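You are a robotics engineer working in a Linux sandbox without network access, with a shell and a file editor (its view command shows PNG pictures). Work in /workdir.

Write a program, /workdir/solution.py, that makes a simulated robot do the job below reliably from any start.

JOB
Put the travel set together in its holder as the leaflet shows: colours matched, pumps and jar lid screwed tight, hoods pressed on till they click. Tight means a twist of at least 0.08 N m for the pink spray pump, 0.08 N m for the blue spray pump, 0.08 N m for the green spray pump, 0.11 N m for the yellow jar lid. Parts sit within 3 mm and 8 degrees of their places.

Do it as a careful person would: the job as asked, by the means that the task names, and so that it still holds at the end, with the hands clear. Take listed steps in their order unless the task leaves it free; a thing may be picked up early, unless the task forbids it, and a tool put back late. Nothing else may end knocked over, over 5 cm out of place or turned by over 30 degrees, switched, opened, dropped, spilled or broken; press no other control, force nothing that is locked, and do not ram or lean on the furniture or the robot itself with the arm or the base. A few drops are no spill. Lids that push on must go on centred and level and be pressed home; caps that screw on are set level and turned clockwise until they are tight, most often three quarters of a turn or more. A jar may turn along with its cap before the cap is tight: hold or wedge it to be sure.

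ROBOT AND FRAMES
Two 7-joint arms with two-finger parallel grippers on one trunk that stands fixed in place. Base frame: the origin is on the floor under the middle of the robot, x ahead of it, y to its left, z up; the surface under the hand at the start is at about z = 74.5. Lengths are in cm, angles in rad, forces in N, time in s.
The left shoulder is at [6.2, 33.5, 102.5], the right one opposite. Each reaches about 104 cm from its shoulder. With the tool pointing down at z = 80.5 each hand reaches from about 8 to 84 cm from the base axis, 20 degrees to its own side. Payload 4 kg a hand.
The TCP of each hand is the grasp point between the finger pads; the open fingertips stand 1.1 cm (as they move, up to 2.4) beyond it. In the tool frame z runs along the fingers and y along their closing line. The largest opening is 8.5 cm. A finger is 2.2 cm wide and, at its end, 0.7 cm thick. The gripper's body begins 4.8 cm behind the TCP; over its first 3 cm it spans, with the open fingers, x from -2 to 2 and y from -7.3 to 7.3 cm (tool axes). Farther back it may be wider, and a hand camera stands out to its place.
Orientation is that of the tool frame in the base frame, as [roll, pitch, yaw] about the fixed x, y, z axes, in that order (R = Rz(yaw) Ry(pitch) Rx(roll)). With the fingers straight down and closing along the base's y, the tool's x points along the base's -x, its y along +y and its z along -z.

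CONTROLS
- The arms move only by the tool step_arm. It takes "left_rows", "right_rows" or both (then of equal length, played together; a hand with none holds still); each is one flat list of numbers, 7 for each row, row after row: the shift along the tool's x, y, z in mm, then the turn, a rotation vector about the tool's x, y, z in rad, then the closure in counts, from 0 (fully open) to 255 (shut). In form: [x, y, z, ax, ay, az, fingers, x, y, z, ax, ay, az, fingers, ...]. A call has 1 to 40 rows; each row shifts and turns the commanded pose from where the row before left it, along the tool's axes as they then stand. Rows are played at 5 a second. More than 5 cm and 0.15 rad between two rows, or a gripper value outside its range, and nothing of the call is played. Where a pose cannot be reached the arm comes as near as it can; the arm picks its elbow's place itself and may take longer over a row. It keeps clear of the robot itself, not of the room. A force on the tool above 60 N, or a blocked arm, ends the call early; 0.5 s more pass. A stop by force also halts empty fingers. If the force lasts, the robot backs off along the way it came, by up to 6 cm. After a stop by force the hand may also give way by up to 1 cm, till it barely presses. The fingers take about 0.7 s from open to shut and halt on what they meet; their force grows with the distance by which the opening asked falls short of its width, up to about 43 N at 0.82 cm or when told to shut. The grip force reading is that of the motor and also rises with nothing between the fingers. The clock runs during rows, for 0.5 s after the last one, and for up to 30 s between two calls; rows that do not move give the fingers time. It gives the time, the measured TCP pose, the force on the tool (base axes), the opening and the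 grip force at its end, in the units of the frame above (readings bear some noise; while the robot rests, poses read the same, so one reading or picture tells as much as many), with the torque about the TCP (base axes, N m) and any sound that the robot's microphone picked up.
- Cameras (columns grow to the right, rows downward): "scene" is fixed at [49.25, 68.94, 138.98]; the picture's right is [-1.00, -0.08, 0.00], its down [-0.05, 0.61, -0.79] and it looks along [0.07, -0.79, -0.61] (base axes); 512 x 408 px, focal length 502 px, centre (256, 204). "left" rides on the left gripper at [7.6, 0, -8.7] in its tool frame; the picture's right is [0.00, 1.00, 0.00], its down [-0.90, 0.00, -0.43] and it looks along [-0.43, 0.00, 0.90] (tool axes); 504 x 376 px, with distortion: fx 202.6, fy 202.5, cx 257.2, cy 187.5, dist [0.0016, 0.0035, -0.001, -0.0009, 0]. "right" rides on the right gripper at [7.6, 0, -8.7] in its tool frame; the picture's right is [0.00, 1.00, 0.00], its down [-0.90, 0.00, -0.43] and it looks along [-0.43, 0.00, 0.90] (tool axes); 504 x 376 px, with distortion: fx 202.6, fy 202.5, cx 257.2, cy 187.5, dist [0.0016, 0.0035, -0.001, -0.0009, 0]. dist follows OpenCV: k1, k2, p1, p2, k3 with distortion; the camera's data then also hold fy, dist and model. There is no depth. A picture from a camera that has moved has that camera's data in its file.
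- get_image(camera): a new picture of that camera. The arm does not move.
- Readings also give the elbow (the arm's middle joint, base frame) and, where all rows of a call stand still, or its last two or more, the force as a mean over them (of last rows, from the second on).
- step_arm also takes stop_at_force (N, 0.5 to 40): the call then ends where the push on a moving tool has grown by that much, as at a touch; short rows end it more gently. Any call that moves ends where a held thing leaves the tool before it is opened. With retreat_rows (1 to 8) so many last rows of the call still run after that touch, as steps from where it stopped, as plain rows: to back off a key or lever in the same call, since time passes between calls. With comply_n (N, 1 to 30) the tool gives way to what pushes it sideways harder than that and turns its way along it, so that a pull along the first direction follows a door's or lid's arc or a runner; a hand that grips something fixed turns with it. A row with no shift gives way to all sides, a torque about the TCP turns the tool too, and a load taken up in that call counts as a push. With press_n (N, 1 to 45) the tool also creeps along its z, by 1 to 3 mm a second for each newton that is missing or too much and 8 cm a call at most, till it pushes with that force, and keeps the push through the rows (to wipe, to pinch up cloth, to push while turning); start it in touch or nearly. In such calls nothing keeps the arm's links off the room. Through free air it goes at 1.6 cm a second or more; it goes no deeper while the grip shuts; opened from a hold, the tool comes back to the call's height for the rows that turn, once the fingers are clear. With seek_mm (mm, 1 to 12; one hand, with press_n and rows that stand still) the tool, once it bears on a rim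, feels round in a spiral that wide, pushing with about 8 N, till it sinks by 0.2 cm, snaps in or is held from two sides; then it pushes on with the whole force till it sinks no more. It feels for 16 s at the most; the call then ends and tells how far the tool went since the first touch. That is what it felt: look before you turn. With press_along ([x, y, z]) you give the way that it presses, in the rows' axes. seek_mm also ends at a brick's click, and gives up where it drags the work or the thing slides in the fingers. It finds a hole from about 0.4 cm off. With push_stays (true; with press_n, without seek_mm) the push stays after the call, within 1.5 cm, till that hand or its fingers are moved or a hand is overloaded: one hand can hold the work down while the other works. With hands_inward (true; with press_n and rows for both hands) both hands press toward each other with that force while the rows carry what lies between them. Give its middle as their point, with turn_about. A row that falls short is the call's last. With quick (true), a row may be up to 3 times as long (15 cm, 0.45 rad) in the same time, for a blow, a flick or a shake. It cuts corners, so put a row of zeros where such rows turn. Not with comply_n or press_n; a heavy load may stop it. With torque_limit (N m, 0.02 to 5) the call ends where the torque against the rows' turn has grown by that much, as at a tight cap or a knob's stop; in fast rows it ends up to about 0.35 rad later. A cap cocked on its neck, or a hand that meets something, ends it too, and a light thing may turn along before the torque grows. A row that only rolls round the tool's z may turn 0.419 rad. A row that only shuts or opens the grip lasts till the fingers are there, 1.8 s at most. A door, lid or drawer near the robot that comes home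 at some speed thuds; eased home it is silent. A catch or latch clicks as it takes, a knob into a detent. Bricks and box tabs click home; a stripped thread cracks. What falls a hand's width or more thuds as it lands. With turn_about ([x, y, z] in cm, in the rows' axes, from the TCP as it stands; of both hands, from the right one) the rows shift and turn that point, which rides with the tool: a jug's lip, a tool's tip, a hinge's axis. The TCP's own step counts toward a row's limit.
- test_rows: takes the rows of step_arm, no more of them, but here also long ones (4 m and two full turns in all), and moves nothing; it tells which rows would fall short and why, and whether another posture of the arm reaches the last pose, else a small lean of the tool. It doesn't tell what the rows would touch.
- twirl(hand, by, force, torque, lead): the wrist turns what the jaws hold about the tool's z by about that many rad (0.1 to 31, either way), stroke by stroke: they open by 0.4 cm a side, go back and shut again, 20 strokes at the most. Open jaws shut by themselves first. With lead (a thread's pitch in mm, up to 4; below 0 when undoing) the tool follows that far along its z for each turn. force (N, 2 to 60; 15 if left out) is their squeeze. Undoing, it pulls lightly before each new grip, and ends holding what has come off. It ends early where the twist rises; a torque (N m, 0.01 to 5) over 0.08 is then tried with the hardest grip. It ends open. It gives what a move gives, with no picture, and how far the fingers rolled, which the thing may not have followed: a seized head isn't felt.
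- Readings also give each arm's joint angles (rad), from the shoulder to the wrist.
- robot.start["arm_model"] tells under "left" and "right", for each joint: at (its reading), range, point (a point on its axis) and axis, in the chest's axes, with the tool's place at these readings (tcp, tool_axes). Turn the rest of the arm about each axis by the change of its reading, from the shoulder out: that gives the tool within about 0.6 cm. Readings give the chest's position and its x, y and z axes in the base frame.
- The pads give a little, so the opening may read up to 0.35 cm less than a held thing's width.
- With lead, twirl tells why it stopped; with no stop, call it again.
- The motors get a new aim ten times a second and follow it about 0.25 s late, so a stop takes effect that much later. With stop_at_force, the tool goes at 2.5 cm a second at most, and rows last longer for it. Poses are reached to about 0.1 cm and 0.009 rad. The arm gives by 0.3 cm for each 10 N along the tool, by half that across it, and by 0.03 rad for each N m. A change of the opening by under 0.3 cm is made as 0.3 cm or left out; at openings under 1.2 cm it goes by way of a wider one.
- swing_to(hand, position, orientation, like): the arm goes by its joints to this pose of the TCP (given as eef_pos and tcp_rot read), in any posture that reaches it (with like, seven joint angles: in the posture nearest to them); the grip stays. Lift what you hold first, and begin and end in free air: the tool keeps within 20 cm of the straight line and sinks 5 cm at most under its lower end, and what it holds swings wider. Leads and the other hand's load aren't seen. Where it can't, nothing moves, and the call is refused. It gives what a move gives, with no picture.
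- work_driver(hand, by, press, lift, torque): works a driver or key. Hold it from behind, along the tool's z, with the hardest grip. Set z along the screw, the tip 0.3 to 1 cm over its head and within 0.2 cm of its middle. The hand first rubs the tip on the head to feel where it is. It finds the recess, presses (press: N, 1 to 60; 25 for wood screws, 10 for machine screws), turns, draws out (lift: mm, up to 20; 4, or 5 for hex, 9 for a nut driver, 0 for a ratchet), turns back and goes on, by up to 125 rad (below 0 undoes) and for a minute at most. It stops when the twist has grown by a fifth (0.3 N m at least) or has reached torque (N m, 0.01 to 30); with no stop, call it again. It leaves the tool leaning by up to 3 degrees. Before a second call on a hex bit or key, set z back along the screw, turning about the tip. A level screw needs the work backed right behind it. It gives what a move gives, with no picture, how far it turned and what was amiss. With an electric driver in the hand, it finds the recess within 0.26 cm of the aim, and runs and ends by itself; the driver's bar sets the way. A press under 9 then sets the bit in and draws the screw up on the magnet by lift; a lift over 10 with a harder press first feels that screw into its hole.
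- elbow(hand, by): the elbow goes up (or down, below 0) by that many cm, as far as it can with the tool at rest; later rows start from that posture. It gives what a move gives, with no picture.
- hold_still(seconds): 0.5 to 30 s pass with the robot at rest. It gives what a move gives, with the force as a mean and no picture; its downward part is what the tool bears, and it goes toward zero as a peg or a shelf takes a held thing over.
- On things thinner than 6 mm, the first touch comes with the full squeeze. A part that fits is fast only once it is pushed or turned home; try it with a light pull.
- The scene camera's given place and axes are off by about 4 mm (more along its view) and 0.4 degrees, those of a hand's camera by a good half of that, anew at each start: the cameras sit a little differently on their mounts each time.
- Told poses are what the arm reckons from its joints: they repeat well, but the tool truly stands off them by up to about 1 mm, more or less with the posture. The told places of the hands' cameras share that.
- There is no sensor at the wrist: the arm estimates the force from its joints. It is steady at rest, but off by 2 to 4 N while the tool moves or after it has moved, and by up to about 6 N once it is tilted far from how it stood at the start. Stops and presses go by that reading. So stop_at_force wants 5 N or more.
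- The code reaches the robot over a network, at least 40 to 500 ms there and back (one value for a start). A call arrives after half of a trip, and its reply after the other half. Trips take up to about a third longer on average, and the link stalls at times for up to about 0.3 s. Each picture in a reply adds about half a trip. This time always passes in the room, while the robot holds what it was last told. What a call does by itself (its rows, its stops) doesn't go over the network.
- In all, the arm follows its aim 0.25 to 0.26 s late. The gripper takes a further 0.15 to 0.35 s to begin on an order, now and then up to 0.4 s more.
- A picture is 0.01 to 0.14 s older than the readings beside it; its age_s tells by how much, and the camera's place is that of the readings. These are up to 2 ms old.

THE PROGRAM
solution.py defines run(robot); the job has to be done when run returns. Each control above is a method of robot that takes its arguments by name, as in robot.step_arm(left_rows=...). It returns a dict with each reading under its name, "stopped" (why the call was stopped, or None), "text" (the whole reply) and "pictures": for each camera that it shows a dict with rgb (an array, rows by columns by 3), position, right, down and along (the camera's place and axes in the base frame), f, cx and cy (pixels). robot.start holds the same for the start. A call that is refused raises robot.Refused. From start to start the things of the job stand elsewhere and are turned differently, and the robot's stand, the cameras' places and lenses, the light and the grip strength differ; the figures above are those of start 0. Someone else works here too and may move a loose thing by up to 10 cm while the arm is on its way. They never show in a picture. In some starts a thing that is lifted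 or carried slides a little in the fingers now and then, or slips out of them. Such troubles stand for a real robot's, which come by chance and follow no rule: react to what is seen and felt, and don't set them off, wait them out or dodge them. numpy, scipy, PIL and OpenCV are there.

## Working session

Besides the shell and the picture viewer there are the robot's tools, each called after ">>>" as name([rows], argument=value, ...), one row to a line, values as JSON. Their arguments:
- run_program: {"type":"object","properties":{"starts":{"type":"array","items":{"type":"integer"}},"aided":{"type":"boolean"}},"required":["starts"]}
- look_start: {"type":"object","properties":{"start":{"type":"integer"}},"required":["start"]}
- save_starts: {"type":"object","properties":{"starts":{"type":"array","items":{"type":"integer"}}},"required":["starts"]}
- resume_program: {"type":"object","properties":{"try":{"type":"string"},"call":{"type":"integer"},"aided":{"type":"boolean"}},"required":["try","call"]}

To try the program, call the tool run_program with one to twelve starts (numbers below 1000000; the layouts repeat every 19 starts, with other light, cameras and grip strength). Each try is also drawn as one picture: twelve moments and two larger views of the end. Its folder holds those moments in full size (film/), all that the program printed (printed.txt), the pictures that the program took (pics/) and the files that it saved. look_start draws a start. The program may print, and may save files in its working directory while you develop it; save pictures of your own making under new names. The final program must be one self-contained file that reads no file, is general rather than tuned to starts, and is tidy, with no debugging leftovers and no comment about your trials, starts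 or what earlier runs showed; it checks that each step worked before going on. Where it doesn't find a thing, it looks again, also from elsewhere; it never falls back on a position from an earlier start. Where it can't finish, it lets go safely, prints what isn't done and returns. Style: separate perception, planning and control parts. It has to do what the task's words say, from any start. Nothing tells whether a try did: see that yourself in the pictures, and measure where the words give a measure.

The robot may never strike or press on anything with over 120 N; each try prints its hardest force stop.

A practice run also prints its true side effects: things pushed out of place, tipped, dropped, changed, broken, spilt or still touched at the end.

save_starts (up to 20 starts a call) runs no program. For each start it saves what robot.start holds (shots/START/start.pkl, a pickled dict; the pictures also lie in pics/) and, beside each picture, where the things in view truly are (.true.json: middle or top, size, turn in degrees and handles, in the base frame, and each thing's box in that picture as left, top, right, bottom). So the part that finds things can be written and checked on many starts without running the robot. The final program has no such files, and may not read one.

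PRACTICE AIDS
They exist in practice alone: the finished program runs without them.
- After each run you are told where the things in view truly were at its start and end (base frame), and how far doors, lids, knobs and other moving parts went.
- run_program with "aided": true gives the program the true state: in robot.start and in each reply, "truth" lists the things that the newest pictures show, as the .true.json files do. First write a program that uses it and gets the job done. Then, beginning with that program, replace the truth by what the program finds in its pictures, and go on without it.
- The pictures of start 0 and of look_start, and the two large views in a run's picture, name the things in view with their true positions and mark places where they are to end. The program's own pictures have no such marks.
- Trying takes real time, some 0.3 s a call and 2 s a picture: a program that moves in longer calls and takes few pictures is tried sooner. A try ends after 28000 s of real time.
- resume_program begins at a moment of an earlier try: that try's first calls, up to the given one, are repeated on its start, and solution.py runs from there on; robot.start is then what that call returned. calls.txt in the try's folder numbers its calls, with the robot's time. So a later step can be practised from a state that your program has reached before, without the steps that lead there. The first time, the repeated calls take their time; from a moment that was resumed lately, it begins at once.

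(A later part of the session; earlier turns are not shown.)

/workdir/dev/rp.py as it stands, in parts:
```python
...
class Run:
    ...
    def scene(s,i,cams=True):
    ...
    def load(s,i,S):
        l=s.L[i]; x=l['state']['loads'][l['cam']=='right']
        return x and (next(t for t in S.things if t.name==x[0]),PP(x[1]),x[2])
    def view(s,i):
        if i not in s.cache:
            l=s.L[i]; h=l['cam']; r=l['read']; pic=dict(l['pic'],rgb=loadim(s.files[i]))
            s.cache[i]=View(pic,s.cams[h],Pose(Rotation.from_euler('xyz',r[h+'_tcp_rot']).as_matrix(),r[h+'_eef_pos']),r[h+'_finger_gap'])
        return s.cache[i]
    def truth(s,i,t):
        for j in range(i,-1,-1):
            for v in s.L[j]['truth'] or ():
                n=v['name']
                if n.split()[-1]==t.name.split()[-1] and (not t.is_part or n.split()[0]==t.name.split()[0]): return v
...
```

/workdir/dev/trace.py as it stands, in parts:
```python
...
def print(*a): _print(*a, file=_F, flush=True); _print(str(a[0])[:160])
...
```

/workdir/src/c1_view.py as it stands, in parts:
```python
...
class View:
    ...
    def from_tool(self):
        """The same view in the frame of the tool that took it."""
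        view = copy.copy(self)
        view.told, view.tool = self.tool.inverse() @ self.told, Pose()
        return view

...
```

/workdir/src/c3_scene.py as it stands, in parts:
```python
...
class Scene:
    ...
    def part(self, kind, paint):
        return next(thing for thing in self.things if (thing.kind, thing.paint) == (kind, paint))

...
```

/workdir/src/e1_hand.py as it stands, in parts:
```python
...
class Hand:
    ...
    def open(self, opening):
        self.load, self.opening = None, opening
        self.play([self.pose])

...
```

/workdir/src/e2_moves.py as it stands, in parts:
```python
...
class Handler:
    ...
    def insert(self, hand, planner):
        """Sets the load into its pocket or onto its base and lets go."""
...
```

```bash
cd /workdir && cat src/d2_space.py src/d3_grasp.py
```

```text
# ======================================================================== planning: free space

CRUISE = 13.5
CAMERA_MOUNT = np.array([7.6, 0.0, -8.7])
HAND_OUTLINE = np.vstack([hand_shape(gap).skin(5.0) for gap in (0.0, 8.5)])


@functools.lru_cache(maxsize=None)
def hand_points(*gaps):
    """Points all over the hand at each of these openings, in the tool frame."""
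    return np.unique(np.vstack([hand_shape(gap).skin(0.4) for gap in gaps]).round(2), axis=0)


class Terrain:
    """The heights of all that stands on the table, widened by several margins.

    A hand that is above them can come straight down to its pose and go straight up again. The towel
    may be brushed, and so counts only for the wider margins; a cap's own base only for the narrowest.
    """

    STEP, CORNER, SIZE = 0.15, np.array([10.0, -75.0]), np.array([640, 1000])
    MARGINS = np.array([0.15, 0.3, 0.5, 0.8, 1.3])
    PENALTIES = np.array([np.inf, 5.0, 2.0, 0.8, 0.3])

    def __init__(self, scene, part):
        base = part if part.is_square else scene.base_of(part)
        firm = self.heights(scene.table, scene.bodies(part))
        soft = self.heights(scene.table, scene.bodies(part, base) + ([scene.towel] if scene.towel else []))
        self.levels = np.dstack([self.widened(soft if i else firm, margin) for i, margin in enumerate(self.MARGINS)])

    def cells(self, points):
        return np.clip(np.rint((points[..., :2] - self.CORNER) / self.STEP), 0, self.SIZE - 1).astype(int)

    def heights(self, table, bodies):
        heights = np.full(self.SIZE, table, np.float32)
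        for shape, pose in bodies:
            for piece in (Shape([solid]) for solid, flat in zip(shape.solids, shape.flat) if not flat):
                corners = self.cells(pose.apply(list(itertools.product(*zip(piece.low, piece.high)))))
                cells = pixel_grid(corners.min(0), np.ptp(corners, axis=0) + 1)
                spots = np.column_stack([self.CORNER + cells * self.STEP, np.full(len(cells), table)])
                eye = spots.mean(0) + 1e4 * Z
                rays = unit(spots - eye)
                tops = eye[2] + piece.cast(pose.local(eye), rays @ pose.R)[0] * rays[:, 2]
                heights[tuple(cells.T)] = np.maximum(heights[tuple(cells.T)], tops)
        return heights

    def widened(self, heights, margin):
        span = np.arange(-int(margin / self.STEP + 0.3), int(margin / self.STEP + 0.3) + 1) * self.STEP
        return cv2.dilate(heights, (np.hypot(span, span[:, None]) < margin + 0.07).astype(np.uint8))

    def penalty(self, tool, points):
        """A cost for how near the hand comes to things; only the fingertips may come close from above."""
        spots = tool.apply(points)
        room = 0.1 + np.clip((1 - points[:, 2:]) / 4, 0, 1) * self.MARGINS
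        return self.PENALTIES[(spots[:, 2:] - room < self.levels[tuple(self.cells(spots).T)]).any(0)].sum()

    def around(self, point, radius):
        """The heights in a square around a point."""
        low, high = self.cells(point - radius), self.cells(point + radius) + 1
        return self.levels[low[0]:high[0], low[1]:high[1], 1]


def outline_with(part, held):
    """The outermost points of the hand and of a part in it."""
    return np.vstack([HAND_OUTLINE, held.apply(part.model.outline)])


def cruising(scene, tool, outline=HAND_OUTLINE):
    """The pose raised till the outline is above all things and clear of the leaflet."""
    spots = tool.apply(outline)
    rise = max(scene.table + CRUISE - spots[:, 2].min(), 0.0)
    while scene.leaflet and scene.leaflet[0].distance(scene.leaflet[1].local(spots + Z * rise)).min() < 2.0:
        rise += 1.0
    return tool.shifted(Z * rise)


def aloft(kinematics, tool):
    """The pose raised and drawn in to where the arm is free to change its posture."""
    return kinematics.drawn_in(tool.shifted(Z * max(TABLE_HEIGHT + 33 - tool.p[2], 0)), 35, 70)


def routes(scene, kinematics, joints, start, goal, outline):
    """Paths between two cruising poses, rolling the tool either way round; the likelier one first."""
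    swing = rotvec(turn_onto(start.axis, goal.axis))
    roll, final = rotvec((rot(swing) @ start.R).T @ goal.R)[2], kinematics.solve(goal)[0]
    expected = roll if final is None else kinematics.roll_between(joints, final)
    spans = [kinematics.span(start), kinematics.span(goal)]
    for total in sorted(roll + 2 * np.pi * np.arange(-1, 2), key=lambda total: abs(total - expected))[:2]:
        line = (Pose(rot(swing * share) @ start.R, start.p + share * (goal.p - start.p)).rolled(total * share)
                for share in np.linspace(0, 1, 50)[1:-1])
        yield [start] + [cruising(scene, kinematics.drawn_in(cruising(scene, pose, outline), min(spans + [35]),
                                                             max(spans + [68])), outline) for pose in line] + [goal]


def paced(path, stride, swing):
    """A path in even steps of no more than a stride (cm) and a swing (rad), without its start."""
    lengths = [max(np.divide(a.gap_to(b), (stride, swing)).max(), 1e-6) for a, b in zip(path, path[1:])]
    marks = np.concatenate([[0], np.cumsum(lengths)])
    places = np.interp(np.linspace(0, marks[-1], int(marks[-1]) + 2)[1:-1], marks, np.arange(len(marks)))
    return [path[int(place)].toward(path[int(place) + 1], place % 1) for place in places] + [path[-1]]


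def parking_pose(side):
    return Pose(pointing_down(np.pi), (41, side * 56, TABLE_HEIGHT + 25))


def survey_poses(side, offset):
    """Tool poses from which one hand (side 1: left, -1: right) sees its half of the table."""
    stations = [(70, 0, 48, 50), (0, 0, 58, 32), (270, 0, 54, 4), (200, -25, 50, 2),
                (200, 0, 47, 15), (180, -20, 57, 28), (180, 0, 49, 44)]
    return [Pose(pointing_down(side * np.radians(yaw), np.radians(lean)),
                 np.array([x, side * y, TABLE_HEIGHT + 27]) + offset) for yaw, lean, x, y in stations]


def viewpoints(scene, hand, thing, point, count, distance):
    """Tool poses that show a point, where a thing is or belongs, from well spread directions."""
    others, options = scene.bodies(thing), []
    targets = point + 0.8 * np.vstack([circle(1.0, 1.0), Z])
    for yaw, (nearer, lean) in itertools.product(spread(np.pi, 0.26), ((0, 0), (4, 0), (8, 0), (-5, 0.25), (6, -0.25))):
        tool = cruising(scene, Pose(pointing_down(yaw, lean), point + (distance - nearer) * heading(yaw)), hand.outline)
        joints, cost = hand.kinematics.solve(tool)
        if joints is not None:
            rays = targets - tool.apply(CAMERA_MOUNT)
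            depths = cast(others, tool.apply(CAMERA_MOUNT), unit(rays))[0]
            hidden = np.mean(depths < np.linalg.norm(rays, axis=1) - 1.0)
            cost += 4 * hidden + 0.1 * abs(nearer) + 2 * abs(lean) + 0.1 * abs(joints[6] - hand.joints[6])
            options.append((cost + 0.3 * scene.random.random(), yaw, joints[6], tool))
    chosen = []
    while options and len(chosen) < count:
        chosen.append(min(options, key=lambda option: option[0] + sum(
            2.5 * max(2 * np.pi / (count + 0.5) - angle_between(heading(option[1]), heading(other[1])), 0)
            for other in chosen)))
        options = [option for option in options if option[1] != chosen[-1][1]]
    chosen.sort(key=lambda option: option[2])
    if chosen and abs(chosen[0][2] - hand.joints[6]) > abs(chosen[-1][2] - hand.joints[6]):
        chosen.reverse()
    return [option[3] for option in chosen]
# ======================================================================== planning: grasps

MOST_TILT = np.radians(62)
MOST_SLANT = 0.6
RELEASE_MARGIN = 0.9
STAND_OFF = 3.5
NUDGE = 2.4
PROOF_TURN = 0.3


@dataclass(frozen=True, eq=False)
class Grip:
    """A way to hold a part: its pose in the tool frame, its width there, and how poor a hold that is."""

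    held: Pose
    width: float
    cost: float = 0.0


@dataclass
class Transfer:
    """A planned move of a part. Without a resting pose it goes to its place in the set."""

    hand: "Hand"
    grip: Grip
    tool: Pose
    opening: float
    cost: float
    rest: Pose = None


def make_grip(part, section, lean, height, depth, offset=0.0, roll=0.0):
    """The grip on one solid of a part, the fingertips a depth past the axis at a height; None if it is none."""
    shape = part.model.shape
    width, axes = 2 * shape.half[section, 0], pointing_down(roll, lean)
    held = Pose(axes, Z * height + axes @ (offset, 0, depth - fingertip(width))).inverse()
    levels = shape.centre[section, 2] + np.linspace(-1, 1, 30) * shape.half[section, 2]
    across, _, along = held.apply(np.outer(levels, Z)).T
    cover = np.clip(np.minimum(fingertip(width) - along, 1.1 - np.abs(across)) / 0.5, 0, 1)
    contact, (across, _, along) = cover.mean() * np.ptp(levels), held.apply(part.model.outline).T
    if contact < 0.35 or np.any((along < -2.6) & (np.abs(across) < 2.3)):
        return None
    wider = [solid for solid, half in zip(shape.solids, shape.half) if 2 * half[0] > width + 0.01]
    if wider and not part.is_square and Shape(wider).distance(held.local(hand_points(width))).min() < 0.3:
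        return None
    return Grip(held, width, 2.5 / min(contact, 1.8) + 0.8 * abs(lean) + 2.5 * (section > 0) + 1.5 * (offset != 0))


def grips(part, random):
    """Ways to hold a part, best first: regular ones on its main body, and random ones for tight spots."""
    shape = part.model.shape
    found = [make_grip(part, 0, *values) for values in itertools.product(
        np.radians(np.arange(-165, 181, 15)), FITS[part.kind].pinch_heights, (0.25, 0.5, 0.9))]
    for section in random.integers(0, 1 if part.is_square else len(shape.solids), 1500):
        reach = shape.half[section, 2] + 0.5
        found.append(make_grip(
            part, section, random.uniform(-np.pi, np.pi), shape.centre[section, 2] + random.uniform(-reach, reach),
            random.uniform(0.2, 0.9), random.uniform(-0.6, 0.6), 0 if part.is_square else random.uniform(-0.13, 0.13)))
    return sorted(filter(None, found), key=lambda grip: grip.cost)


def rolled_variants(part, pose):
    """The poses in which a part looks the same as in this one; of a round part, one has its y level."""
    if part.is_square:
        return [pose.rolled(angle) for angle in np.arange(4) * np.pi / 2]
    level = np.arctan2(pose.R[2, 1], pose.R[2, 0])
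    return [pose.rolled(level + angle) for angle in np.arange(24) * np.pi / 12]


def stood_off(tool):
    """The tool drawn back from a grip, as steeply as the pads can slide along the part."""
    return tool.shifted(STAND_OFF * unit(Z - tool.R[2, 1] * tool.R[:, 1]))


def centred(part, held, width):
    """A part's pose in the tool frame once the fingers have shut on it and set it straight between them."""
    across = held.R[1] * (1, 1, 0)
    if part.is_square:
        across *= np.abs(across) == np.abs(across).max()
    turn, pinch = held.R @ turn_onto(unit(across), held.R[1]), Z * held.local(Z * fingertip(width))[2]
    return Pose(turn, held.apply(pinch) * (1, 0, 1) - turn @ pinch)


def cheapest(options):
    """Of (cost, ...) tuples the rest of the cheapest one; None if none is feasible."""
    cost, *choice = min(options, key=lambda option: option[0], default=(np.inf,))
    return choice if cost < np.inf else None


class Planner:
    """Plans how the hands take, set down, turn and press one part, with all else as it now stands.

    Costs get some random spread, so that another try after a setback goes another way. Once the part
    is in a hand there is some leeway, as it never lies in the fingers quite as planned.
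    """

    def __init__(self, scene, hands, part, spread):
        self.scene, self.hands, self.part, self.fit = scene, hands, part, FITS[part.kind]
        self.terrain, self.spread, self.known = Terrain(scene, part), spread, {}
        self.leeway = 0.0 if part.pose else 0.2

    def posture(self, hand, tool, outline=HAND_OUTLINE):
        """The cost for the arm of a tool pose that is reached straight from above."""
        across = -hand.kinematics.outward * tool.p[1]
        cost = hand.kinematics.solve(tool)[1] if across < 28 else np.inf
        if cost < np.inf:
            cost += angle_between(tool.axis, -Z) ** 4 + 0.4 * hand.parked + 0.15 * max(across - 14, 0)
            cost += 0.5 * hand.kinematics.solve(cruising(self.scene, tool, outline))[1]
        return cost + self.spread * self.scene.random.random()

    def room(self, grip, pose, margins, overrun):
        """The (cost, pose, opening) for each look-alike of a part's pose at which the hand fits around it."""
        options, in_part = [], grip.held.inverse()
        for variant in rolled_variants(self.part, pose):
            tool, fitting = (variant @ in_part).shifted(-Z * overrun), []
            slant = abs(tool.R[2, 1])
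            if tool.axis[2] > -np.cos(MOST_TILT + self.leeway) or slant > MOST_SLANT + self.leeway:
                continue
            for margin in margins:
                points = hand_points(grip.width, grip.width + margin)
                cost = self.terrain.penalty(tool, points)
                if cost < np.inf and slant > 0.05:
                    cost = max(cost, self.terrain.penalty(stood_off(tool), points))
                if cost == np.inf:
                    break
                fitting.append((cost + 1.0 / margin + 4 * slant + 1.2 * max(-tool.R[2, 0], 0), variant, grip.width + margin))
            options += sorted(fitting, key=lambda option: option[0])[:1]
        return options

    def best_pose(self, hand, grip, pose, seating=False):
        """The best (cost, pose, opening) for a hand to take or leave the part there, or to seat it."""
        if (grip, pose) not in self.known:
            self.known[grip, pose] = (self.room(grip, pose, (RELEASE_MARGIN,), self.fit.overrun - self.leeway)
                                      if seating else self.room(grip, pose, (0.7, 1.2, 1.9), -3 * self.leeway))
        if (hand, grip, pose) not in self.known:
            outline, in_part = outline_with(self.part, grip.held), grip.held.inverse()
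            options = [(cost + self.posture(hand, variant @ in_part, outline), variant, opening)
                       for cost, variant, opening in self.known[grip, pose]]
            self.known[hand, grip, pose] = min([(np.inf, None, None)] + options, key=lambda option: option[0])
        return self.known[hand, grip, pose]

    def transfer(self, grips, start, end, seating, limit):
        """The best way under a cost limit to take the part at one pose and leave it at another, or None."""
        best = None
        for grip, hand in itertools.product(grips, self.hands):
            if grip.cost + 2.0 > limit:
                break
            cost = grip.cost
            for pose, seats in sorted([(start, False), (end, seating)], key=lambda s: (grip, s[0]) not in self.known):
                cost += self.best_pose(hand, grip, pose, seats)[0] if cost < limit else 0
            if cost < limit:
                _, variant, opening = self.best_pose(hand, grip, start)
                best, limit = Transfer(hand, grip, variant @ grip.held.inverse(), opening, cost), cost - 0.7
        return best

    def plan(self):
        """A transfer straight to the part's place or else to a free spot from which there is one."""
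        ways, start, goal = grips(self.part, self.scene.random), self.part.pose, self.scene.goal(self.part)
        direct = self.transfer(ways, start, goal, True, 30)
        if direct and direct.cost < 11 + 3 * self.spread:
            return direct
        for limit, rest in itertools.product((11,) if direct else (11, 20), list(self.resting_poses())):
            first = self.transfer(ways, start, rest, False, direct.cost - 3 if direct else 30)
            if first and self.transfer(ways, rest, goal, True, limit + 3 * self.spread):
                first.rest = rest
                return first
        return direct

    def free_spots(self, count):
        """Level, empty places among the things on the table, those handiest for both arms first."""
        known = np.array([t.last_seen[:2] for t in self.scene.things if t.last_seen is not None], np.float32)
        area, spots = cv2.convexHull(known), []
        for spot in GRID[::4, ::4].reshape(-1, 2):
            inside = cv2.pointPolygonTest(area, tuple(spot), True)
            if inside > -1:
                ground = self.terrain.around(spot, 1.0 + self.part.model.shape.radius)
                crowding = self.terrain.around(spot, 9.0).max() - ground.min()
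                cost = 0.1 * np.linalg.norm(spot - (48, 0)) + 0.3 * crowding - 0.3 * min(inside, 5)
                if np.ptp(ground) < 0.1 and ground.min() < self.scene.table + BOARD_TOP + 0.1:
                    spots.append((cost + self.spread * self.scene.random.random(), np.append(spot, ground.min())))
        chosen = []
        for _, spot in sorted(spots, key=lambda entry: entry[0]):
            if len(chosen) < count and all(np.linalg.norm(spot - other) > 8 for other in chosen):
                chosen.append(spot)
        return chosen

    def resting_poses(self):
        """Poses in which the part stands or lies at a free spot; a lid on its rim leans the right way."""
        tips = {"pump": [np.pi / 2], "lid": [0.0, 1.4]}.get(self.part.kind, [0.0, np.pi / 2])
        for tip, spot in itertools.product(tips, self.free_spots(3)):
            for yaw in (np.pi, -2.4, 2.4, -1.6, 1.6, -0.8, 0.8, 0.0)[:8 if tip else 2]:
                yield self.grounded(rot(Z * yaw) @ rot(Y * tip), spot)

    def hanging_poses(self, pose):
        """Poses in which the part touches down at a free spot without being tipped from this one."""
        for spot, yaw in itertools.product(self.free_spots(3), (0.0, 1.6, -1.6, np.pi)):
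            yield self.grounded(rot(Z * yaw) @ pose.R, spot)

    def grounded(self, turn, spot):
        model = self.part.model
        return Pose(turn, spot - (turn @ model.shape.middle) * (1, 1, 0) - Z * (model.outline @ turn[2]).min())

    def nudge(self):
        """The hand, the pose of shut fingertips on top of the part, and a shift that drags it into the open."""
        spots, options = self.part.pose.apply(self.part.model.outline), []
        top = spots[spots[:, 2] > spots[:, 2].max() - 0.15].mean(0)
        shift = NUDGE * min(circle(1.0, 0.26), key=lambda way: self.terrain.around(top + 3 * way, 4.0).mean())
        for yaw, offset in itertools.product(spread(np.pi, 0.13), np.linspace(-0.9, 0.9, 7)):
            tool = Pose(pointing_down(yaw), top + offset * heading(yaw) + Z * fingertip(0.0))
            cost = sum(self.terrain.penalty(tool.shifted(by), hand_points(0.0)) for by in (0 * shift, shift))
            if cost < np.inf:
                options += [(0.2 * cost + 3 * abs(offset) + self.posture(hand, tool), hand, tool, shift)
                            for hand in self.hands]
        return cheapest(options)

    def upright_tools(self, tip_height, *gaps):
        """For each hand, the (cost, pose, joints) of the tool above the seated part at yaws all round."""
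        place = self.part.pose.p * (1, 1, 0) + Z * (tip_height + fingertip(gaps[0]))
        tools = [Pose(pointing_down(yaw), place) for yaw in -spread(np.pi, np.radians(5))]
        costs = [self.terrain.penalty(tool, hand_points(*gaps)) for tool in tools]
        return {hand: [(cost + self.posture(hand, tool), tool, hand.kinematics.solve(tool)[0])
                       for cost, tool in zip(costs, tools)] for hand in self.hands}

    def stroke(self):
        """The hand, the first pose and the angle of the best clockwise stroke on the seated cap, or None."""
        width, options = self.part.model.shape.width, []
        height = self.part.seat.pose.p[2] + self.fit.home_at + 0.6
        for hand, ring in self.upright_tools(height, width, width + RELEASE_MARGIN).items():
            for first in range(len(ring)):
                worst, tool, joints = ring[first]
                for steps in range(1, 34):
                    cost, _, following = ring[(first + steps) % len(ring)]
                    if max(worst, cost) == np.inf or abs(following[6] - joints[6]) > 0.6:
                        break
                    worst, joints = max(worst, cost), following
                    angle = steps * np.radians(5) - PROOF_TURN
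                    if angle > 0.1:
                        options.append((worst + 2.6 / angle, hand, tool, angle))
        return cheapest(options)

    def pressing(self):
        """The hand and the pose in which shut fingertips rest on top of the seated part, or None."""
        top = self.part.pose.p[2] + self.part.model.shape.high[2]
        options = [(cost + 0.1 * abs(joints[6] - hand.joints[6]), hand, tool)
                   for hand, ring in self.upright_tools(top, 0.0).items() for cost, tool, joints in ring if cost < np.inf]
        return cheapest(options)
```

```bash
cd /workdir && cat dev/ih.py && cat dev/rp.py && ls runs | tail -30
```

```text
import sys; sys.path.insert(0,'/workdir/dev')
from rp import *
def loadih():
    D=pickle.load(open('/workdir/tmp/inhand.pkl','rb'))
    for d in D:
        v=View.__new__(View); v.__dict__.update(d['view']); v.told=Pose(*v.told); v.camera=Camera(); v.tool=Pose(); d['v']=v; d['held']=Pose(*d['held']); d['tool']=Pose(*d['tool'])
    return D
"""offline replay of a traced run: R=Run('017_start0'); R.scene(i) state before picture i; R.view(i)"""
import sys,time,pickle,glob; sys.path.insert(0,'/workdir/dev')
from ov import *; from view import sheet, load as loadim
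G=build(); globals().update(G)
np.set_printoptions(suppress=True,linewidth=200,precision=2)
def PP(x): return None if x is None else Pose(*x)
class Run:
    def __init__(s,name):
        s.dir='/workdir/runs/'+name; s.L,s.states=pickle.load(open(s.dir+'/log.pkl','rb')); s.cams={h:Camera() for h in('left','right')}
        s.start=int(name.split('start')[1].split('_')[0]); s.cache={}
        s.files=sorted((f for f in glob.glob(s.dir+'/pics/*.png') if not f.split('/')[-1].startswith('000')),key=lambda f:int(f.split('/')[-1].split('_')[0]))
    def idx(s,n): return next(i for i,l in enumerate(s.L) if l['n']>=n)
    def between(s,a,b): return [i for i,l in enumerate(s.L) if a<=l['n']<=b]
    def scene(s,i,cams=True):
        st=s.L[i]['state']; S=Scene()
        for t,(p,ls,seated,ins,f) in zip(S.things,st['things']):
            t.pose,t.last_seen,t.in_seat,t.fastened=PP(p),ls,PP(ins),f
            if seated: t.seat=S.base_of(t)
        S.leaflet,S.towel=[x and (Shape(list(x[0])),PP(x[1])) for x in st['fix']]
        if cams:
            for h,c in zip(('left','right'),st['cams']): s.cams[h].correction=PP(c)
        return S
    def load(s,i,S):
        l=s.L[i]; x=l['state']['loads'][l['cam']=='right']
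        return x and (next(t for t in S.things if t.name==x[0]),PP(x[1]),x[2])
    def view(s,i):
        if i not in s.cache:
            l=s.L[i]; h=l['cam']; r=l['read']; pic=dict(l['pic'],rgb=loadim(s.files[i]))
            s.cache[i]=View(pic,s.cams[h],Pose(Rotation.from_euler('xyz',r[h+'_tcp_rot']).as_matrix(),r[h+'_eef_pos']),r[h+'_finger_gap'])
        return s.cache[i]
    def truth(s,i,t):
        for j in range(i,-1,-1):
            for v in s.L[j]['truth'] or ():
                n=v['name']
                if n.split()[-1]==t.name.split()[-1] and (not t.is_part or n.split()[0]==t.name.split()[0]): return v
    def err(s,i,t,pose):
        v=s.truth(i,t)
        if pose is None or v is None: return 'None'
        return '%s %.0f/%s'%(np.round((pose.apply(t.model.shape.middle)-v['centre'])*10).astype(int),np.degrees(angle_between(pose.axis,Z)),v.get('tilt'))
018_start2
018_start3
018_start4
018_start5
019_start4
020_start10
020_start17
020_start2
020_start3
020_start6
020_start7
020_start8
020_start9
021_start17
022_start17
023_start11
023_start12
023_start13
023_start14
023_start15
023_start16
023_start17
023_start18
023_start19
023_start20
023_start22
023_start8
024_start13
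025_start13
026_start13
```

```bash
cd /workdir && grep -n "SLID\|setback" runs/023_*/trace.txt | sed 's/np.float64//g; s/array//g' | cut -c1-200
```

```text
runs/023_start12/trace.txt:68: 391.8 #267   !! setback the holder is no longer where it was ['run', 'assemble', 'advance', 'bring', 'deliver', 'insert', 'sight']
runs/023_start12/trace.txt:72: 478.5 #321     in hand ('SLID', ([-4.76,  1.13, -3.43]), (0.0)) pred err [-4  2 -5] tilt 0/9 fit err [-4  1  1] tilt 0/9
runs/023_start12/trace.txt:96: 567.5 #376   !! setback the pink pump did not go in ['assemble', 'advance', 'bring', 'deliver', 'insert', 'feel_in']
runs/023_start13/trace.txt:50: 297.7 #214   !! setback the yellow jar is no longer where it was ['run', 'run', 'assemble', 'advance', 'bring', 'pick', 'sight']
runs/023_start13/trace.txt:75: 405.0 #291   !! setback the holder is no longer where it was ['run', 'assemble', 'advance', 'bring', 'deliver', 'insert', 'sight']
runs/023_start13/trace.txt:165:1127.0 #711   !! setback swing_to was refused: it found no way there; nothing moved ['deliver', 'insert', 'bring_over', 'go', 'travel', 'swing', 'call']
runs/023_start13/trace.txt:170:1128.8 #715   !! setback swing_to was refused: it found no way there; nothing moved ['empty_hands', 'set_down', 'bring_over', 'go', 'travel', 'swing', 'call']
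runs/023_start13/trace.txt:175:1130.5 #719   !! setback swing_to was refused: it found no way there; nothing moved ['empty_hands', 'set_down', 'bring_over', 'go', 'travel', 'swing', 'call']
runs/023_start13/trace.txt:180:1132.2 #723   !! setback swing_to was refused: it found no way there; nothing moved ['empty_hands', 'set_down', 'bring_over', 'go', 'travel', 'swing', 'call']
runs/023_start13/trace.txt:185:1133.8 #727   !! setback swing_to was refused: it found no way there; nothing moved ['empty_hands', 'set_down', 'bring_over', 'go', 'travel', 'swing', 'call']
runs/023_start13/trace.txt:190:1135.5 #731   !! setback swing_to was refused: it found no way there; nothing moved ['empty_hands', 'set_down', 'bring_over', 'go', 'travel', 'swing', 'call']
runs/023_start13/trace.txt:195:1137.2 #735   !! setback swing_to was refused: it found no way there; nothing moved ['empty_hands', 'set_down', 'bring_over', 'go', 'travel', 'swing', 'call']
runs/023_start13/trace.txt:200:1139.0 #739   !! setback swing_to was refused: it found no way there; nothing moved ['empty_hands', 'set_down', 'bring_over', 'go', 'travel', 'swing', 'call']
runs/023_start13/trace.txt:205:1140.7 #743   !! setback swing_to was refused: it found no way there; nothing moved ['empty_hands', 'set_down', 'bring_over', 'go', 'travel', 'swing', 'call']
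runs/023_start13/trace.txt:210:1142.4 #747   !! setback swing_to was refused: it found no way there; nothing moved ['empty_hands', 'set_down', 'bring_over', 'go', 'travel', 'swing', 'call']
runs/023_start13/trace.txt:215:1144.0 #751   !! setback swing_to was refused: it found no way there; nothing moved ['empty_hands', 'set_down', 'bring_over', 'go', 'travel', 'swing', 'call']
runs/023_start13/trace.txt:220:1145.8 #755   !! setback swing_to was refused: it found no way there; nothing moved ['empty_hands', 'set_down', 'bring_over', 'go', 'travel', 'swing', 'call']
runs/023_start13/trace.txt:225:1147.5 #759   !! setback swing_to was refused: it found no way there; nothing moved ['empty_hands', 'set_down', 'bring_over', 'go', 'travel', 'swing', 'call']
runs/023_start13/trace.txt:230:1149.2 #763   !! setback swing_to was refused: it found no way there; nothing moved ['empty_hands', 'set_down', 'bring_over', 'go', 'travel', 'swing', 'call']
runs/023_start13/trace.txt:235:1150.9 #767   !! setback swing_to was refused: it found no way there; nothing moved ['empty_hands', 'set_down', 'bring_over', 'go', 'travel', 'swing', 'call']
runs/023_start13/trace.txt:240:1152.6 #771   !! setback swing_to was refused: it found no way there; nothing moved ['empty_hands', 'set_down', 'bring_over', 'go', 'travel', 'swing', 'call']
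runs/023_start13/trace.txt:245:1154.3 #775   !! setback swing_to was refused: it found no way there; nothing moved ['empty_hands', 'set_down', 'bring_over', 'go', 'travel', 'swing', 'call']
runs/023_start13/trace.txt:250:1156.0 #779   !! setback swing_to was refused: it found no way there; nothing moved ['empty_hands', 'set_down', 'bring_over', 'go', 'travel', 'swing', 'call']
runs/023_start13/trace.txt:255:1157.6 #783   !! setback swing_to was refused: it found no way there; nothing moved ['empty_hands', 'set_down', 'bring_over', 'go', 'travel', 'swing', 'call']
runs/023_start13/trace.txt:260:1159.3 #787   !! setback swing_to was refused: it found no way there; nothing moved ['empty_hands', 'set_down', 'bring_over', 'go', 'travel', 'swing', 'call']
runs/023_start13/trace.txt:265:1161.1 #791   !! setback swing_to was refused: it found no way there; nothing moved ['empty_hands', 'set_down', 'bring_over', 'go', 'travel', 'swing', 'call']
runs/023_start13/trace.txt:270:1162.8 #795   !! setback swing_to was refused: it found no way there; nothing moved ['empty_hands', 'set_down', 'bring_over', 'go', 'travel', 'swing', 'call']
runs/023_start13/trace.txt:275:1164.6 #799   !! setback swing_to was refused: it found no way there; nothing moved ['empty_hands', 'set_down', 'bring_over', 'go', 'travel', 'swing', 'call']
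runs/023_start13/trace.txt:280:1166.3 #803   !! setback swing_to was refused: it found no way there; nothing moved ['empty_hands', 'set_down', 'bring_over', 'go', 'travel', 'swing', 'call']
runs/023_start13/trace.txt:285:1168.1 #807   !! setback swing_to was refused: it found no way there; nothing moved ['empty_hands', 'set_down', 'bring_over', 'go', 'travel', 'swing', 'call']
runs/023_start13/trace.txt:290:1169.8 #811   !! setback swing_to was refused: it found no way there; nothing moved ['empty_hands', 'set_down', 'bring_over', 'go', 'travel', 'swing', 'call']
runs/023_start13/trace.txt:295:1171.5 #815   !! setback swing_to was refused: it found no way there; nothing moved ['empty_hands', 'set_down', 'bring_over', 'go', 'travel', 'swing', 'call']
runs/023_start13/trace.txt:300:1173.3 #819   !! setback swing_to was refused: it found no way there; nothing moved ['empty_hands', 'set_down', 'bring_over', 'go', 'travel', 'swing', 'call']
runs/023_start13/trace.txt:305:1175.0 #823   !! setback swing_to was refused: it found no way there; nothing moved ['empty_hands', 'set_down', 'bring_over', 'go', 'travel', 'swing', 'call']
runs/023_start13/trace.txt:310:1176.8 #827   !! setback swing_to was refused: it found no way there; nothing moved ['empty_hands', 'set_down', 'bring_over', 'go', 'travel', 'swing', 'call']
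runs/023_start13/trace.txt:315:1178.5 #831   !! setback swing_to was refused: it found no way there; nothing moved ['empty_hands', 'set_down', 'bring_over', 'go', 'travel', 'swing', 'call']
runs/023_start13/trace.txt:320:1180.3 #835   !! setback swing_to was refused: it found no way there; nothing moved ['empty_hands', 'set_down', 'bring_over', 'go', 'travel', 'swing', 'call']
runs/023_start13/trace.txt:325:1182.0 #839   !! setback swing_to was refused: it found no way there; nothing moved ['empty_hands', 'set_down', 'bring_over', 'go', 'travel', 'swing', 'call']
runs/023_start14/trace.txt:149:1033.2 #633     in hand ('SLID', ([-1.67,  0.13, -1.21]), (0.0)) pred err [ 1  0 -1] tilt 1/0 fit err [0 0 0] tilt 1/0
runs/023_start14/trace.txt:150:1039.1 #636     in hand ('SLID', ([-0.03, -0.  ,  3.13]), (0.0)) pred err [1 0 1] tilt 0/0 fit err [ 1  0 -2] tilt 0/0
runs/023_start15/trace.txt:74: 530.9 #295   !! setback the holder is no longer where it was ['run', 'assemble', 'advance', 'bring', 'deliver', 'insert', 'sight']
runs/023_start15/trace.txt:98: 822.2 #441   !! setback the blue pump is no longer where it was ['run', 'run', 'assemble', 'advance', 'bring', 'pick', 'sight']
runs/023_start15/trace.txt:138:1148.4 #609     in hand ('SLID', ([-3.41, -0.33,  2.03]), (-0.0)) pred err [1 0 0] tilt 0/1 fit err [ 0  0 -4] tilt 0/1
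runs/023_start17/trace.txt:75: 493.1 #299   !! setback swing_to was refused: it found no way there; nothing moved ['advance', 'bring', 'pick', 'go', 'travel', 'swing', 'call']
runs/023_start18/trace.txt:23: 219.9 #144     in hand ('SLID', ([-2.99, -0.12,  2.87]), (0.0)) pred err [-1 -1 -1] tilt 0/1 fit err [-3 -5 -1] tilt 0/1
runs/023_start18/trace.txt:143:1020.5 #613   !! setback the pink hood is no longer where it was ['run', 'run', 'assemble', 'advance', 'bring', 'pick', 'sight']
runs/023_start18/trace.txt:152:1063.5 #646     in hand ('SLID', ([-2.32,  0.03, -1.64]), (0.0)) pred err [1 1 0] tilt 0/0 fit err [ 0 -1  2] tilt 0/0
runs/023_start18/trace.txt:172:1136.1 #702     in hand ('SLID', ([-2.09,  0.12, -1.48]), (0.0)) pred err [ 0  1 -1] tilt 0/0 fit err [ 0 -1  1] tilt 0/0
runs/023_start19/trace.txt:173:1256.5 #711   !! setback the blue hood is no longer where it was ['run', 'run', 'assemble', 'advance', 'bring', 'pick', 'sight']
runs/023_start20/trace.txt:209:1303.3 #819   !! setback the yellow lid is no longer where it was ['run', 'run', 'assemble', 'advance', 'bring', 'pick', 'sight']
runs/023_start22/trace.txt:24: 225.1 #139   !! setback the blue bottle slipped out of the fingers ['insert', 'bring_over', 'go', 'travel', 'follow', 'play', 'call', 'lose_load']
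runs/023_start22/trace.txt:54: 412.9 #247     in hand ('SLID', ([ 1.16, -0.03,  2.05]), (-0.0)) pred err [ 0 -1  2] tilt 0/0 fit err [ 0 -1  0] tilt 0/0
runs/023_start22/trace.txt:69: 480.4 #292     in hand ('SLID', ([-1.21,  0.04,  5.47]), (-0.0)) pred err [-1  0  6] tilt 0/0 fit err [0 0 1] tilt 0/0
runs/023_start22/trace.txt:148:1049.8 #610     in hand ('SLID', ([-1.72,  0.35, -1.09]), (-0.0)) pred err [ 0 -1  0] tilt 90/91 fit err [2 0 0] tilt 90/91
runs/023_start22/trace.txt:222:1463.6 #859   !! setback the right hand met something on its way ['run', 'assemble', 'advance', 'bring', 'deliver', 'insert', 'approach']
runs/023_start8/trace.txt:64: 398.6 #263   !! setback the left hand did not get where it was sent ['advance', 'bring', 'deliver', 'insert', 'bring_over', 'go', 'travel', 'follow']
runs/023_start8/trace.txt:66: 404.4 #265   !! setback the yellow jar slipped out of the fingers ['set_down', 'bring_over', 'go', 'travel', 'follow', 'play', 'call', 'lose_load']
runs/023_start8/trace.txt:163:1065.6 #646     in hand ('SLID', ([-3.76,  0.54,  2.23]), (-0.0)) pred err [-1  1  1] tilt 0/1 fit err [-1  0 -3] tilt 0/1
runs/023_start8/trace.txt:207:1325.9 #801   !! setback the blue hood slipped out of the fingers ['insert', 'bring_over', 'go', 'travel', 'follow', 'play', 'call', 'lose_load']
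runs/023_start8/trace.txt:236:1451.5 #888   !! setback the blue hood cannot be put there as it is held ['run', 'run', 'assemble', 'advance', 'bring', 'set_down', 'bring_over']
runs/023_start8/trace.txt:249:1516.4 #931     in hand ('SLID', ([-2.63,  0.03,  2.57]), (0.0)) pred err [ 0 -2  2] tilt 0/1 fit err [ 0 -2 -2] tilt 0/1
```

```bash
cd /workdir && sed -n 208,250p runs/023_start22/trace.txt | sed 's/np.float64//g; s/array//g' | cut -c1-200; echo; sed -n 58,72p runs/023_start8/trace.txt | sed 's/np.float64//g; s/array//g' | cut -c1-220; sed -n 60,76p runs/023_start8/calls.txt >/dev/null; grep -n "^26[0-5]" runs/023_start8/calls.txt | cut -c1-220
```

```text
1407.5 #819     press 15.0 z 88.78
1407.5 #820     step_arm {'heard': 'snap'}
1409.4 #820     press 25.0 z 88.66
1421.7 #831     seated? blue hood px 1663 share 0.98 [ 0.7  -0.29 -2.1 ] tilt 1.1
1421.7 #831   set err [0 0 0] tilt 0/0 blue hood seated fast err [0 0 0] tilt 0/0
1421.7 #831 == green hood 0.0
1437.5 #842   located [ 57.24 -37.24  76.6 ] [ 0. -0.  1.] err [0 0 0] tilt 0/0
1437.5 #842   plan ('right', (4.1), 'w2.3+1.9', 'tilt 0 yaw 121', '')
1441.0 #845     drift green hood (([-0.43, -0.07, -0.04]), ([ 0., -0., -0.])) err [0 0 0] tilt 0/0
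1445.8 #847     drift green hood (([-0.11, -0.12,  0.03]), ([ 0., -0., -0.])) err [0 0 0] tilt 0/0
1455.3 #854     in hand None pred err [0 0 1] tilt 0/1 fit 
1460.0 #857     in hand None pred err [ 6  2 19] tilt 0/3 fit 
1460.0 #857     drift holder (([ 1.13, -0.27, -0.08]), ([ 0. ,  0. , -0.1])) err [ 1 -1  0] tilt 0/0
1463.6 #859     touch True left [-0.05  0.05  1.21] F [-2.1, -0.7, 2.4]
1463.6 #859   !! setback the right hand met something on its way ['run', 'assemble', 'advance', 'bring', 'deliver', 'insert', 'approach']
green hood: the right hand met something on its way
1468.3 #862     in hand None pred err [ 1 -6 19] tilt 0/2 fit 
1477.7 #865     touch True left [0.04 0.07 3.16] F [-2.5, -0.9, 1.7]
1492.5 #876   set err [ 1 -1  0] tilt 0/0 green hood LOOSE UNFAST err [ 1 -6 19] tilt 0/0
1492.5 #876 == green hood 0.6
1510.4 #887   located [53.96 15.58 75.8 ] [0. 0. 1.] err [1 0 0] tilt 0/0
1510.4 #887   plan ('left', (3.1), 'w2.3+1.9', 'tilt 0 yaw -88', '')
1515.0 #890     drift green hood (([-0.02,  0.04, -0.08]), ([ 0., -0., -0.])) err [1 0 0] tilt 0/0
1520.1 #892     drift green hood (([ 0.18, -0.06, -0.32]), ([ 0.,  0., -0.])) err [1 0 0] tilt 0/0
1530.5 #899     in hand None pred err [0 0 0] tilt 0/0 fit 
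1534.0 #902     in hand None pred err [-1  0  0] tilt 0/0 fit 
1534.0 #902     drift holder (([-1.45, -0.03, -0.34]), ([-0.1, -0.1, -0. ])) err [-1 -1  0] tilt 0/0
1536.1 #904     in hand None pred err [-1  0  0] tilt 0/1 fit 
1536.1 #904     drift holder (([-1.46, -0.01, -0.53]), ([-0.1, -0.2,  0. ])) err [-1 -1 -1] tilt 0/0
1536.1 #904     feel tilt 0 yaw -148
1545.9 #909     touch True left [ 0.03 -0.05  1.18] F [-0.7, -1.3, 0.4]
1551.6 #914     drift holder (([-1.34,  0.32, -0.23]), ([ 0.1, -0.1, -0.1])) err [0 0 0] tilt 0/0
1560.9 #920     touch True left [ 0.04 -0.06  0.92] F [-0.8, -1.1, -0.4]
1560.9 #921     step_arm {'heard': 'snap'}
1562.9 #921     press 15.0 z 88.65
1573.7 #931     seated? green hood px 1663 share 0.97 [-0.01  0.28 -2.09] tilt 1.0
1573.7 #931   set err [-1  0  0] tilt 0/0 green hood seated fast err [0 0 0] tilt 0/0
1573.7 #931 == yellow lid 0.0
1586.7 #940   located [59.32 20.36 75.82] [ 0.3  -0.24  0.92] err [0 0 0] tilt 23/21
1586.7 #940   plan ('left', (6.2), 'w4.1+1.9', 'tilt 8 yaw 141', '')
1595.3 #943     drift yellow lid (([ 0.17,  0.23, -0.04]), ([-0. , -0. ,  0.3])) err [0 0 0] tilt 23/21
1600.4 #945     drift yellow lid (([0.16, 0.25, 0.01]), ([-0. , -0. ,  0.7])) err [0 0 0] tilt 23/21
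1610.6 #952     in hand None pred err [0 0 1] tilt 23/21 fit 

 378.0 #249   located [57.41 14.46 77.78] [-0.  0.  1.] err [-1  1  1] tilt 0/0
 378.0 #249   plan ('left', (4.2), 'w4.0+1.9', 'tilt 0 yaw -29', '')
 382.7 #252     drift yellow jar (([0., 0., 0.]), ([0., 0., 0.])) err [-1  1  1] tilt 0/0
 386.8 #254     drift yellow jar (([-0.32,  0.78,  0.51]), ([ 0. ,  0. , -0.4])) err [-1  1  1] tilt 0/0
 396.4 #261     in hand None pred err [-1  1  1] tilt 0/0 fit 
 396.4 #263     step_arm {'heard': 'thud', 'stopped in row 5 (left hand)': 'the held thing left the tool; the commanded pose is now the measured one'}
 398.6 #263   !! setback the left hand did not get where it was sent ['advance', 'bring', 'deliver', 'insert', 'bring_over', 'go', 'travel', 'follow']
yellow jar: the left hand did not get where it was sent
 404.4 #265   !! setback the yellow jar slipped out of the fingers ['set_down', 'bring_over', 'go', 'travel', 'follow', 'play', 'call', 'lose_load']
yellow jar: the yellow jar slipped out of the fingers
 412.2 #274   set err [0 1 0] tilt 0/0 yellow jar LOOSE UNFAST 
 412.2 #274 == yellow jar 1.2
 423.8 #283   located [50.7   5.07 76.98] [-0. -0.  1.] err [-1  1  1] tilt 0/0
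 423.8 #283   plan ('left', (5.0), 'w4.0+1.9', 'tilt 0 yaw -107', '')
 428.0 #286     drift yellow jar (([0., 0., 0.]), ([0., 0., 0.])) err [-1  1  1] tilt 0/0
260:260 396.4 s step_arm
261:261 396.6 s get_image
262:262 397.1 s test_rows
263:263 398.6 s step_arm
264:264 399.0 s test_rows
265:265 404.4 s step_arm
```

```bash
cd /workdir && grep -h "left the tool" runs/0{18,20,23}_*/trace.txt | cut -c1-170; cat dev/ov.py | head -30; cat > tmp/ih2.py <<'E'
import sys; sys.path.insert(0,'/workdir/dev')
from rp import *
out=[]
for name in sorted(glob.glob('/workdir/runs/023_*')+glob.glob('/workdir/runs/020_*')):
    R=Run(name.split('/')[-1]); prev={}
    for i,l in enumerate(R.L):
        x=l['state']['loads'][l['cam']=='right']
        if not x: prev.pop(l['cam'],None); continue
        if 'views_from' in l['stack']: continue
        S=R.scene(i); part,held,w=R.load(i,S); v=R.view(i); t=R.truth(i,part)
        fresh=any(q['name']==t['name'] for q in l['truth'] or ()) if t else False
        vv=v.from_tool()
        out.append(dict(run=name.split('/')[-1],n=l['n'],name=part.name,held=(held.R,held.p),w=w,tool=(v.tool.R,v.tool.p),earlier=prev.get(l['cam'],(v.tool.R,v.tool.p)),
            true=np.array(t['centre']) if fresh else None, tilt=t and t.get('tilt'), told=((v.pose).R,(v.pose).p), lens=v.lens, rgb=cv2.imencode('.png',v.rgb)[1], paints=cv2.imencode('.png',v.paints)[1], size=v.size))
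        prev[l['cam']]=(v.tool.R,v.tool.p); R.cache.clear()
pickle.dump(out,open('/workdir/tmp/inhand2.pkl','wb')); print(len(out))
E
python tmp/ih2.py
```

```text
 936.4 #641     step_arm {'stopped in row 13 (left hand)': 'the held thing left the tool; the commanded pose is now the measured one'}
1277.3 #803     step_arm {'heard': 'thud', 'stopped in row 7 (right hand)': 'the held thing left the tool; the commanded pose is now the measured one'}
1383.9 #875     step_arm {'heard': 'thud', 'stopped in row 8 (left hand)': 'the held thing left the tool; the commanded pose is now the measured one'}
 222.3 #139     step_arm {'heard': 'thud', 'stopped in row 7 (left hand)': 'the held thing left the tool; the commanded pose is now the measured one'}
 396.4 #263     step_arm {'heard': 'thud', 'stopped in row 5 (left hand)': 'the held thing left the tool; the commanded pose is now the measured one'}
1320.7 #801     step_arm {'heard': 'thud', 'stopped in row 20 (right hand)': 'the held thing left the tool; the commanded pose is now the measured one'}
import sys; sys.path.insert(0,'/workdir/dev')
import glob
def build(*names):
    g={}
    for f in sorted(glob.glob('/workdir/src/*.py')):
        if not names or f.split('/')[-1][0] in names: exec(compile(open(f).read(),f,'exec'),g)
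    return g
import numpy as np, cv2
PAL=np.array([[0,0,60],[200,200,200],[0,0,0],[60,60,60],[255,60,160],[0,80,255],[0,220,0],[255,255,0],[150,100,40],[0,170,170]],np.uint8)
def mkviews(G,L,cams=None):
    cams=cams or {h:G['Camera']() for h in('left','right')}
    V=[]
    for l in L:
        h=l['cam']; r=l['read']
        if h=='scene': continue
        v=G['View'](l['pic'],cams[h],G['Pose'](G['Rotation'].from_euler('xyz',r[h+'_tcp_rot']).as_matrix(),r[h+'_eef_pos']),r[h+'_finger_gap'])
        v.tag=l['tag']; v.hand=h; V.append(v)
    return V,cams
def overlay(G,v,model,pose,others=(),half=45,sc=4,c=None):
    o=G['Outline'](model,pose,v,list(others),2.5)
    c=v.project(pose.apply(model.shape.middle) if c is None else c); x0,y0=np.clip(np.round(c).astype(int),0,[503,375])-half
    im=np.pad(v.rgb,((half+1,half+1),(half+1,half+1),(0,0)))[y0+half+1:y0+3*half+1,x0+half+1:x0+3*half+1]
    im=cv2.resize(im,None,fx=sc,fy=sc,interpolation=cv2.INTER_CUBIC)
    im=np.clip(im*(140/max(60,np.percentile(im,75))),0,255).astype(np.uint8)
    for p,s,k in zip(o.pixels,o.support(),o.paints):
        q=((p-[x0,y0]+0.5)*sc-0.5)*16
        cv2.circle(im,(int(q[0]),int(q[1])),10,(255,0,0) if s<0.4 else ((0,255,255) if k==1 else (255,255,255)),-1,cv2.LINE_AA,4)
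    return im
def tpose(G,t): return G['Pose'](G['rot'](G['Z']*np.radians(t['yaw'])),np.r_[t['centre'][:2],t['foot_top_z'][0]])
761
```

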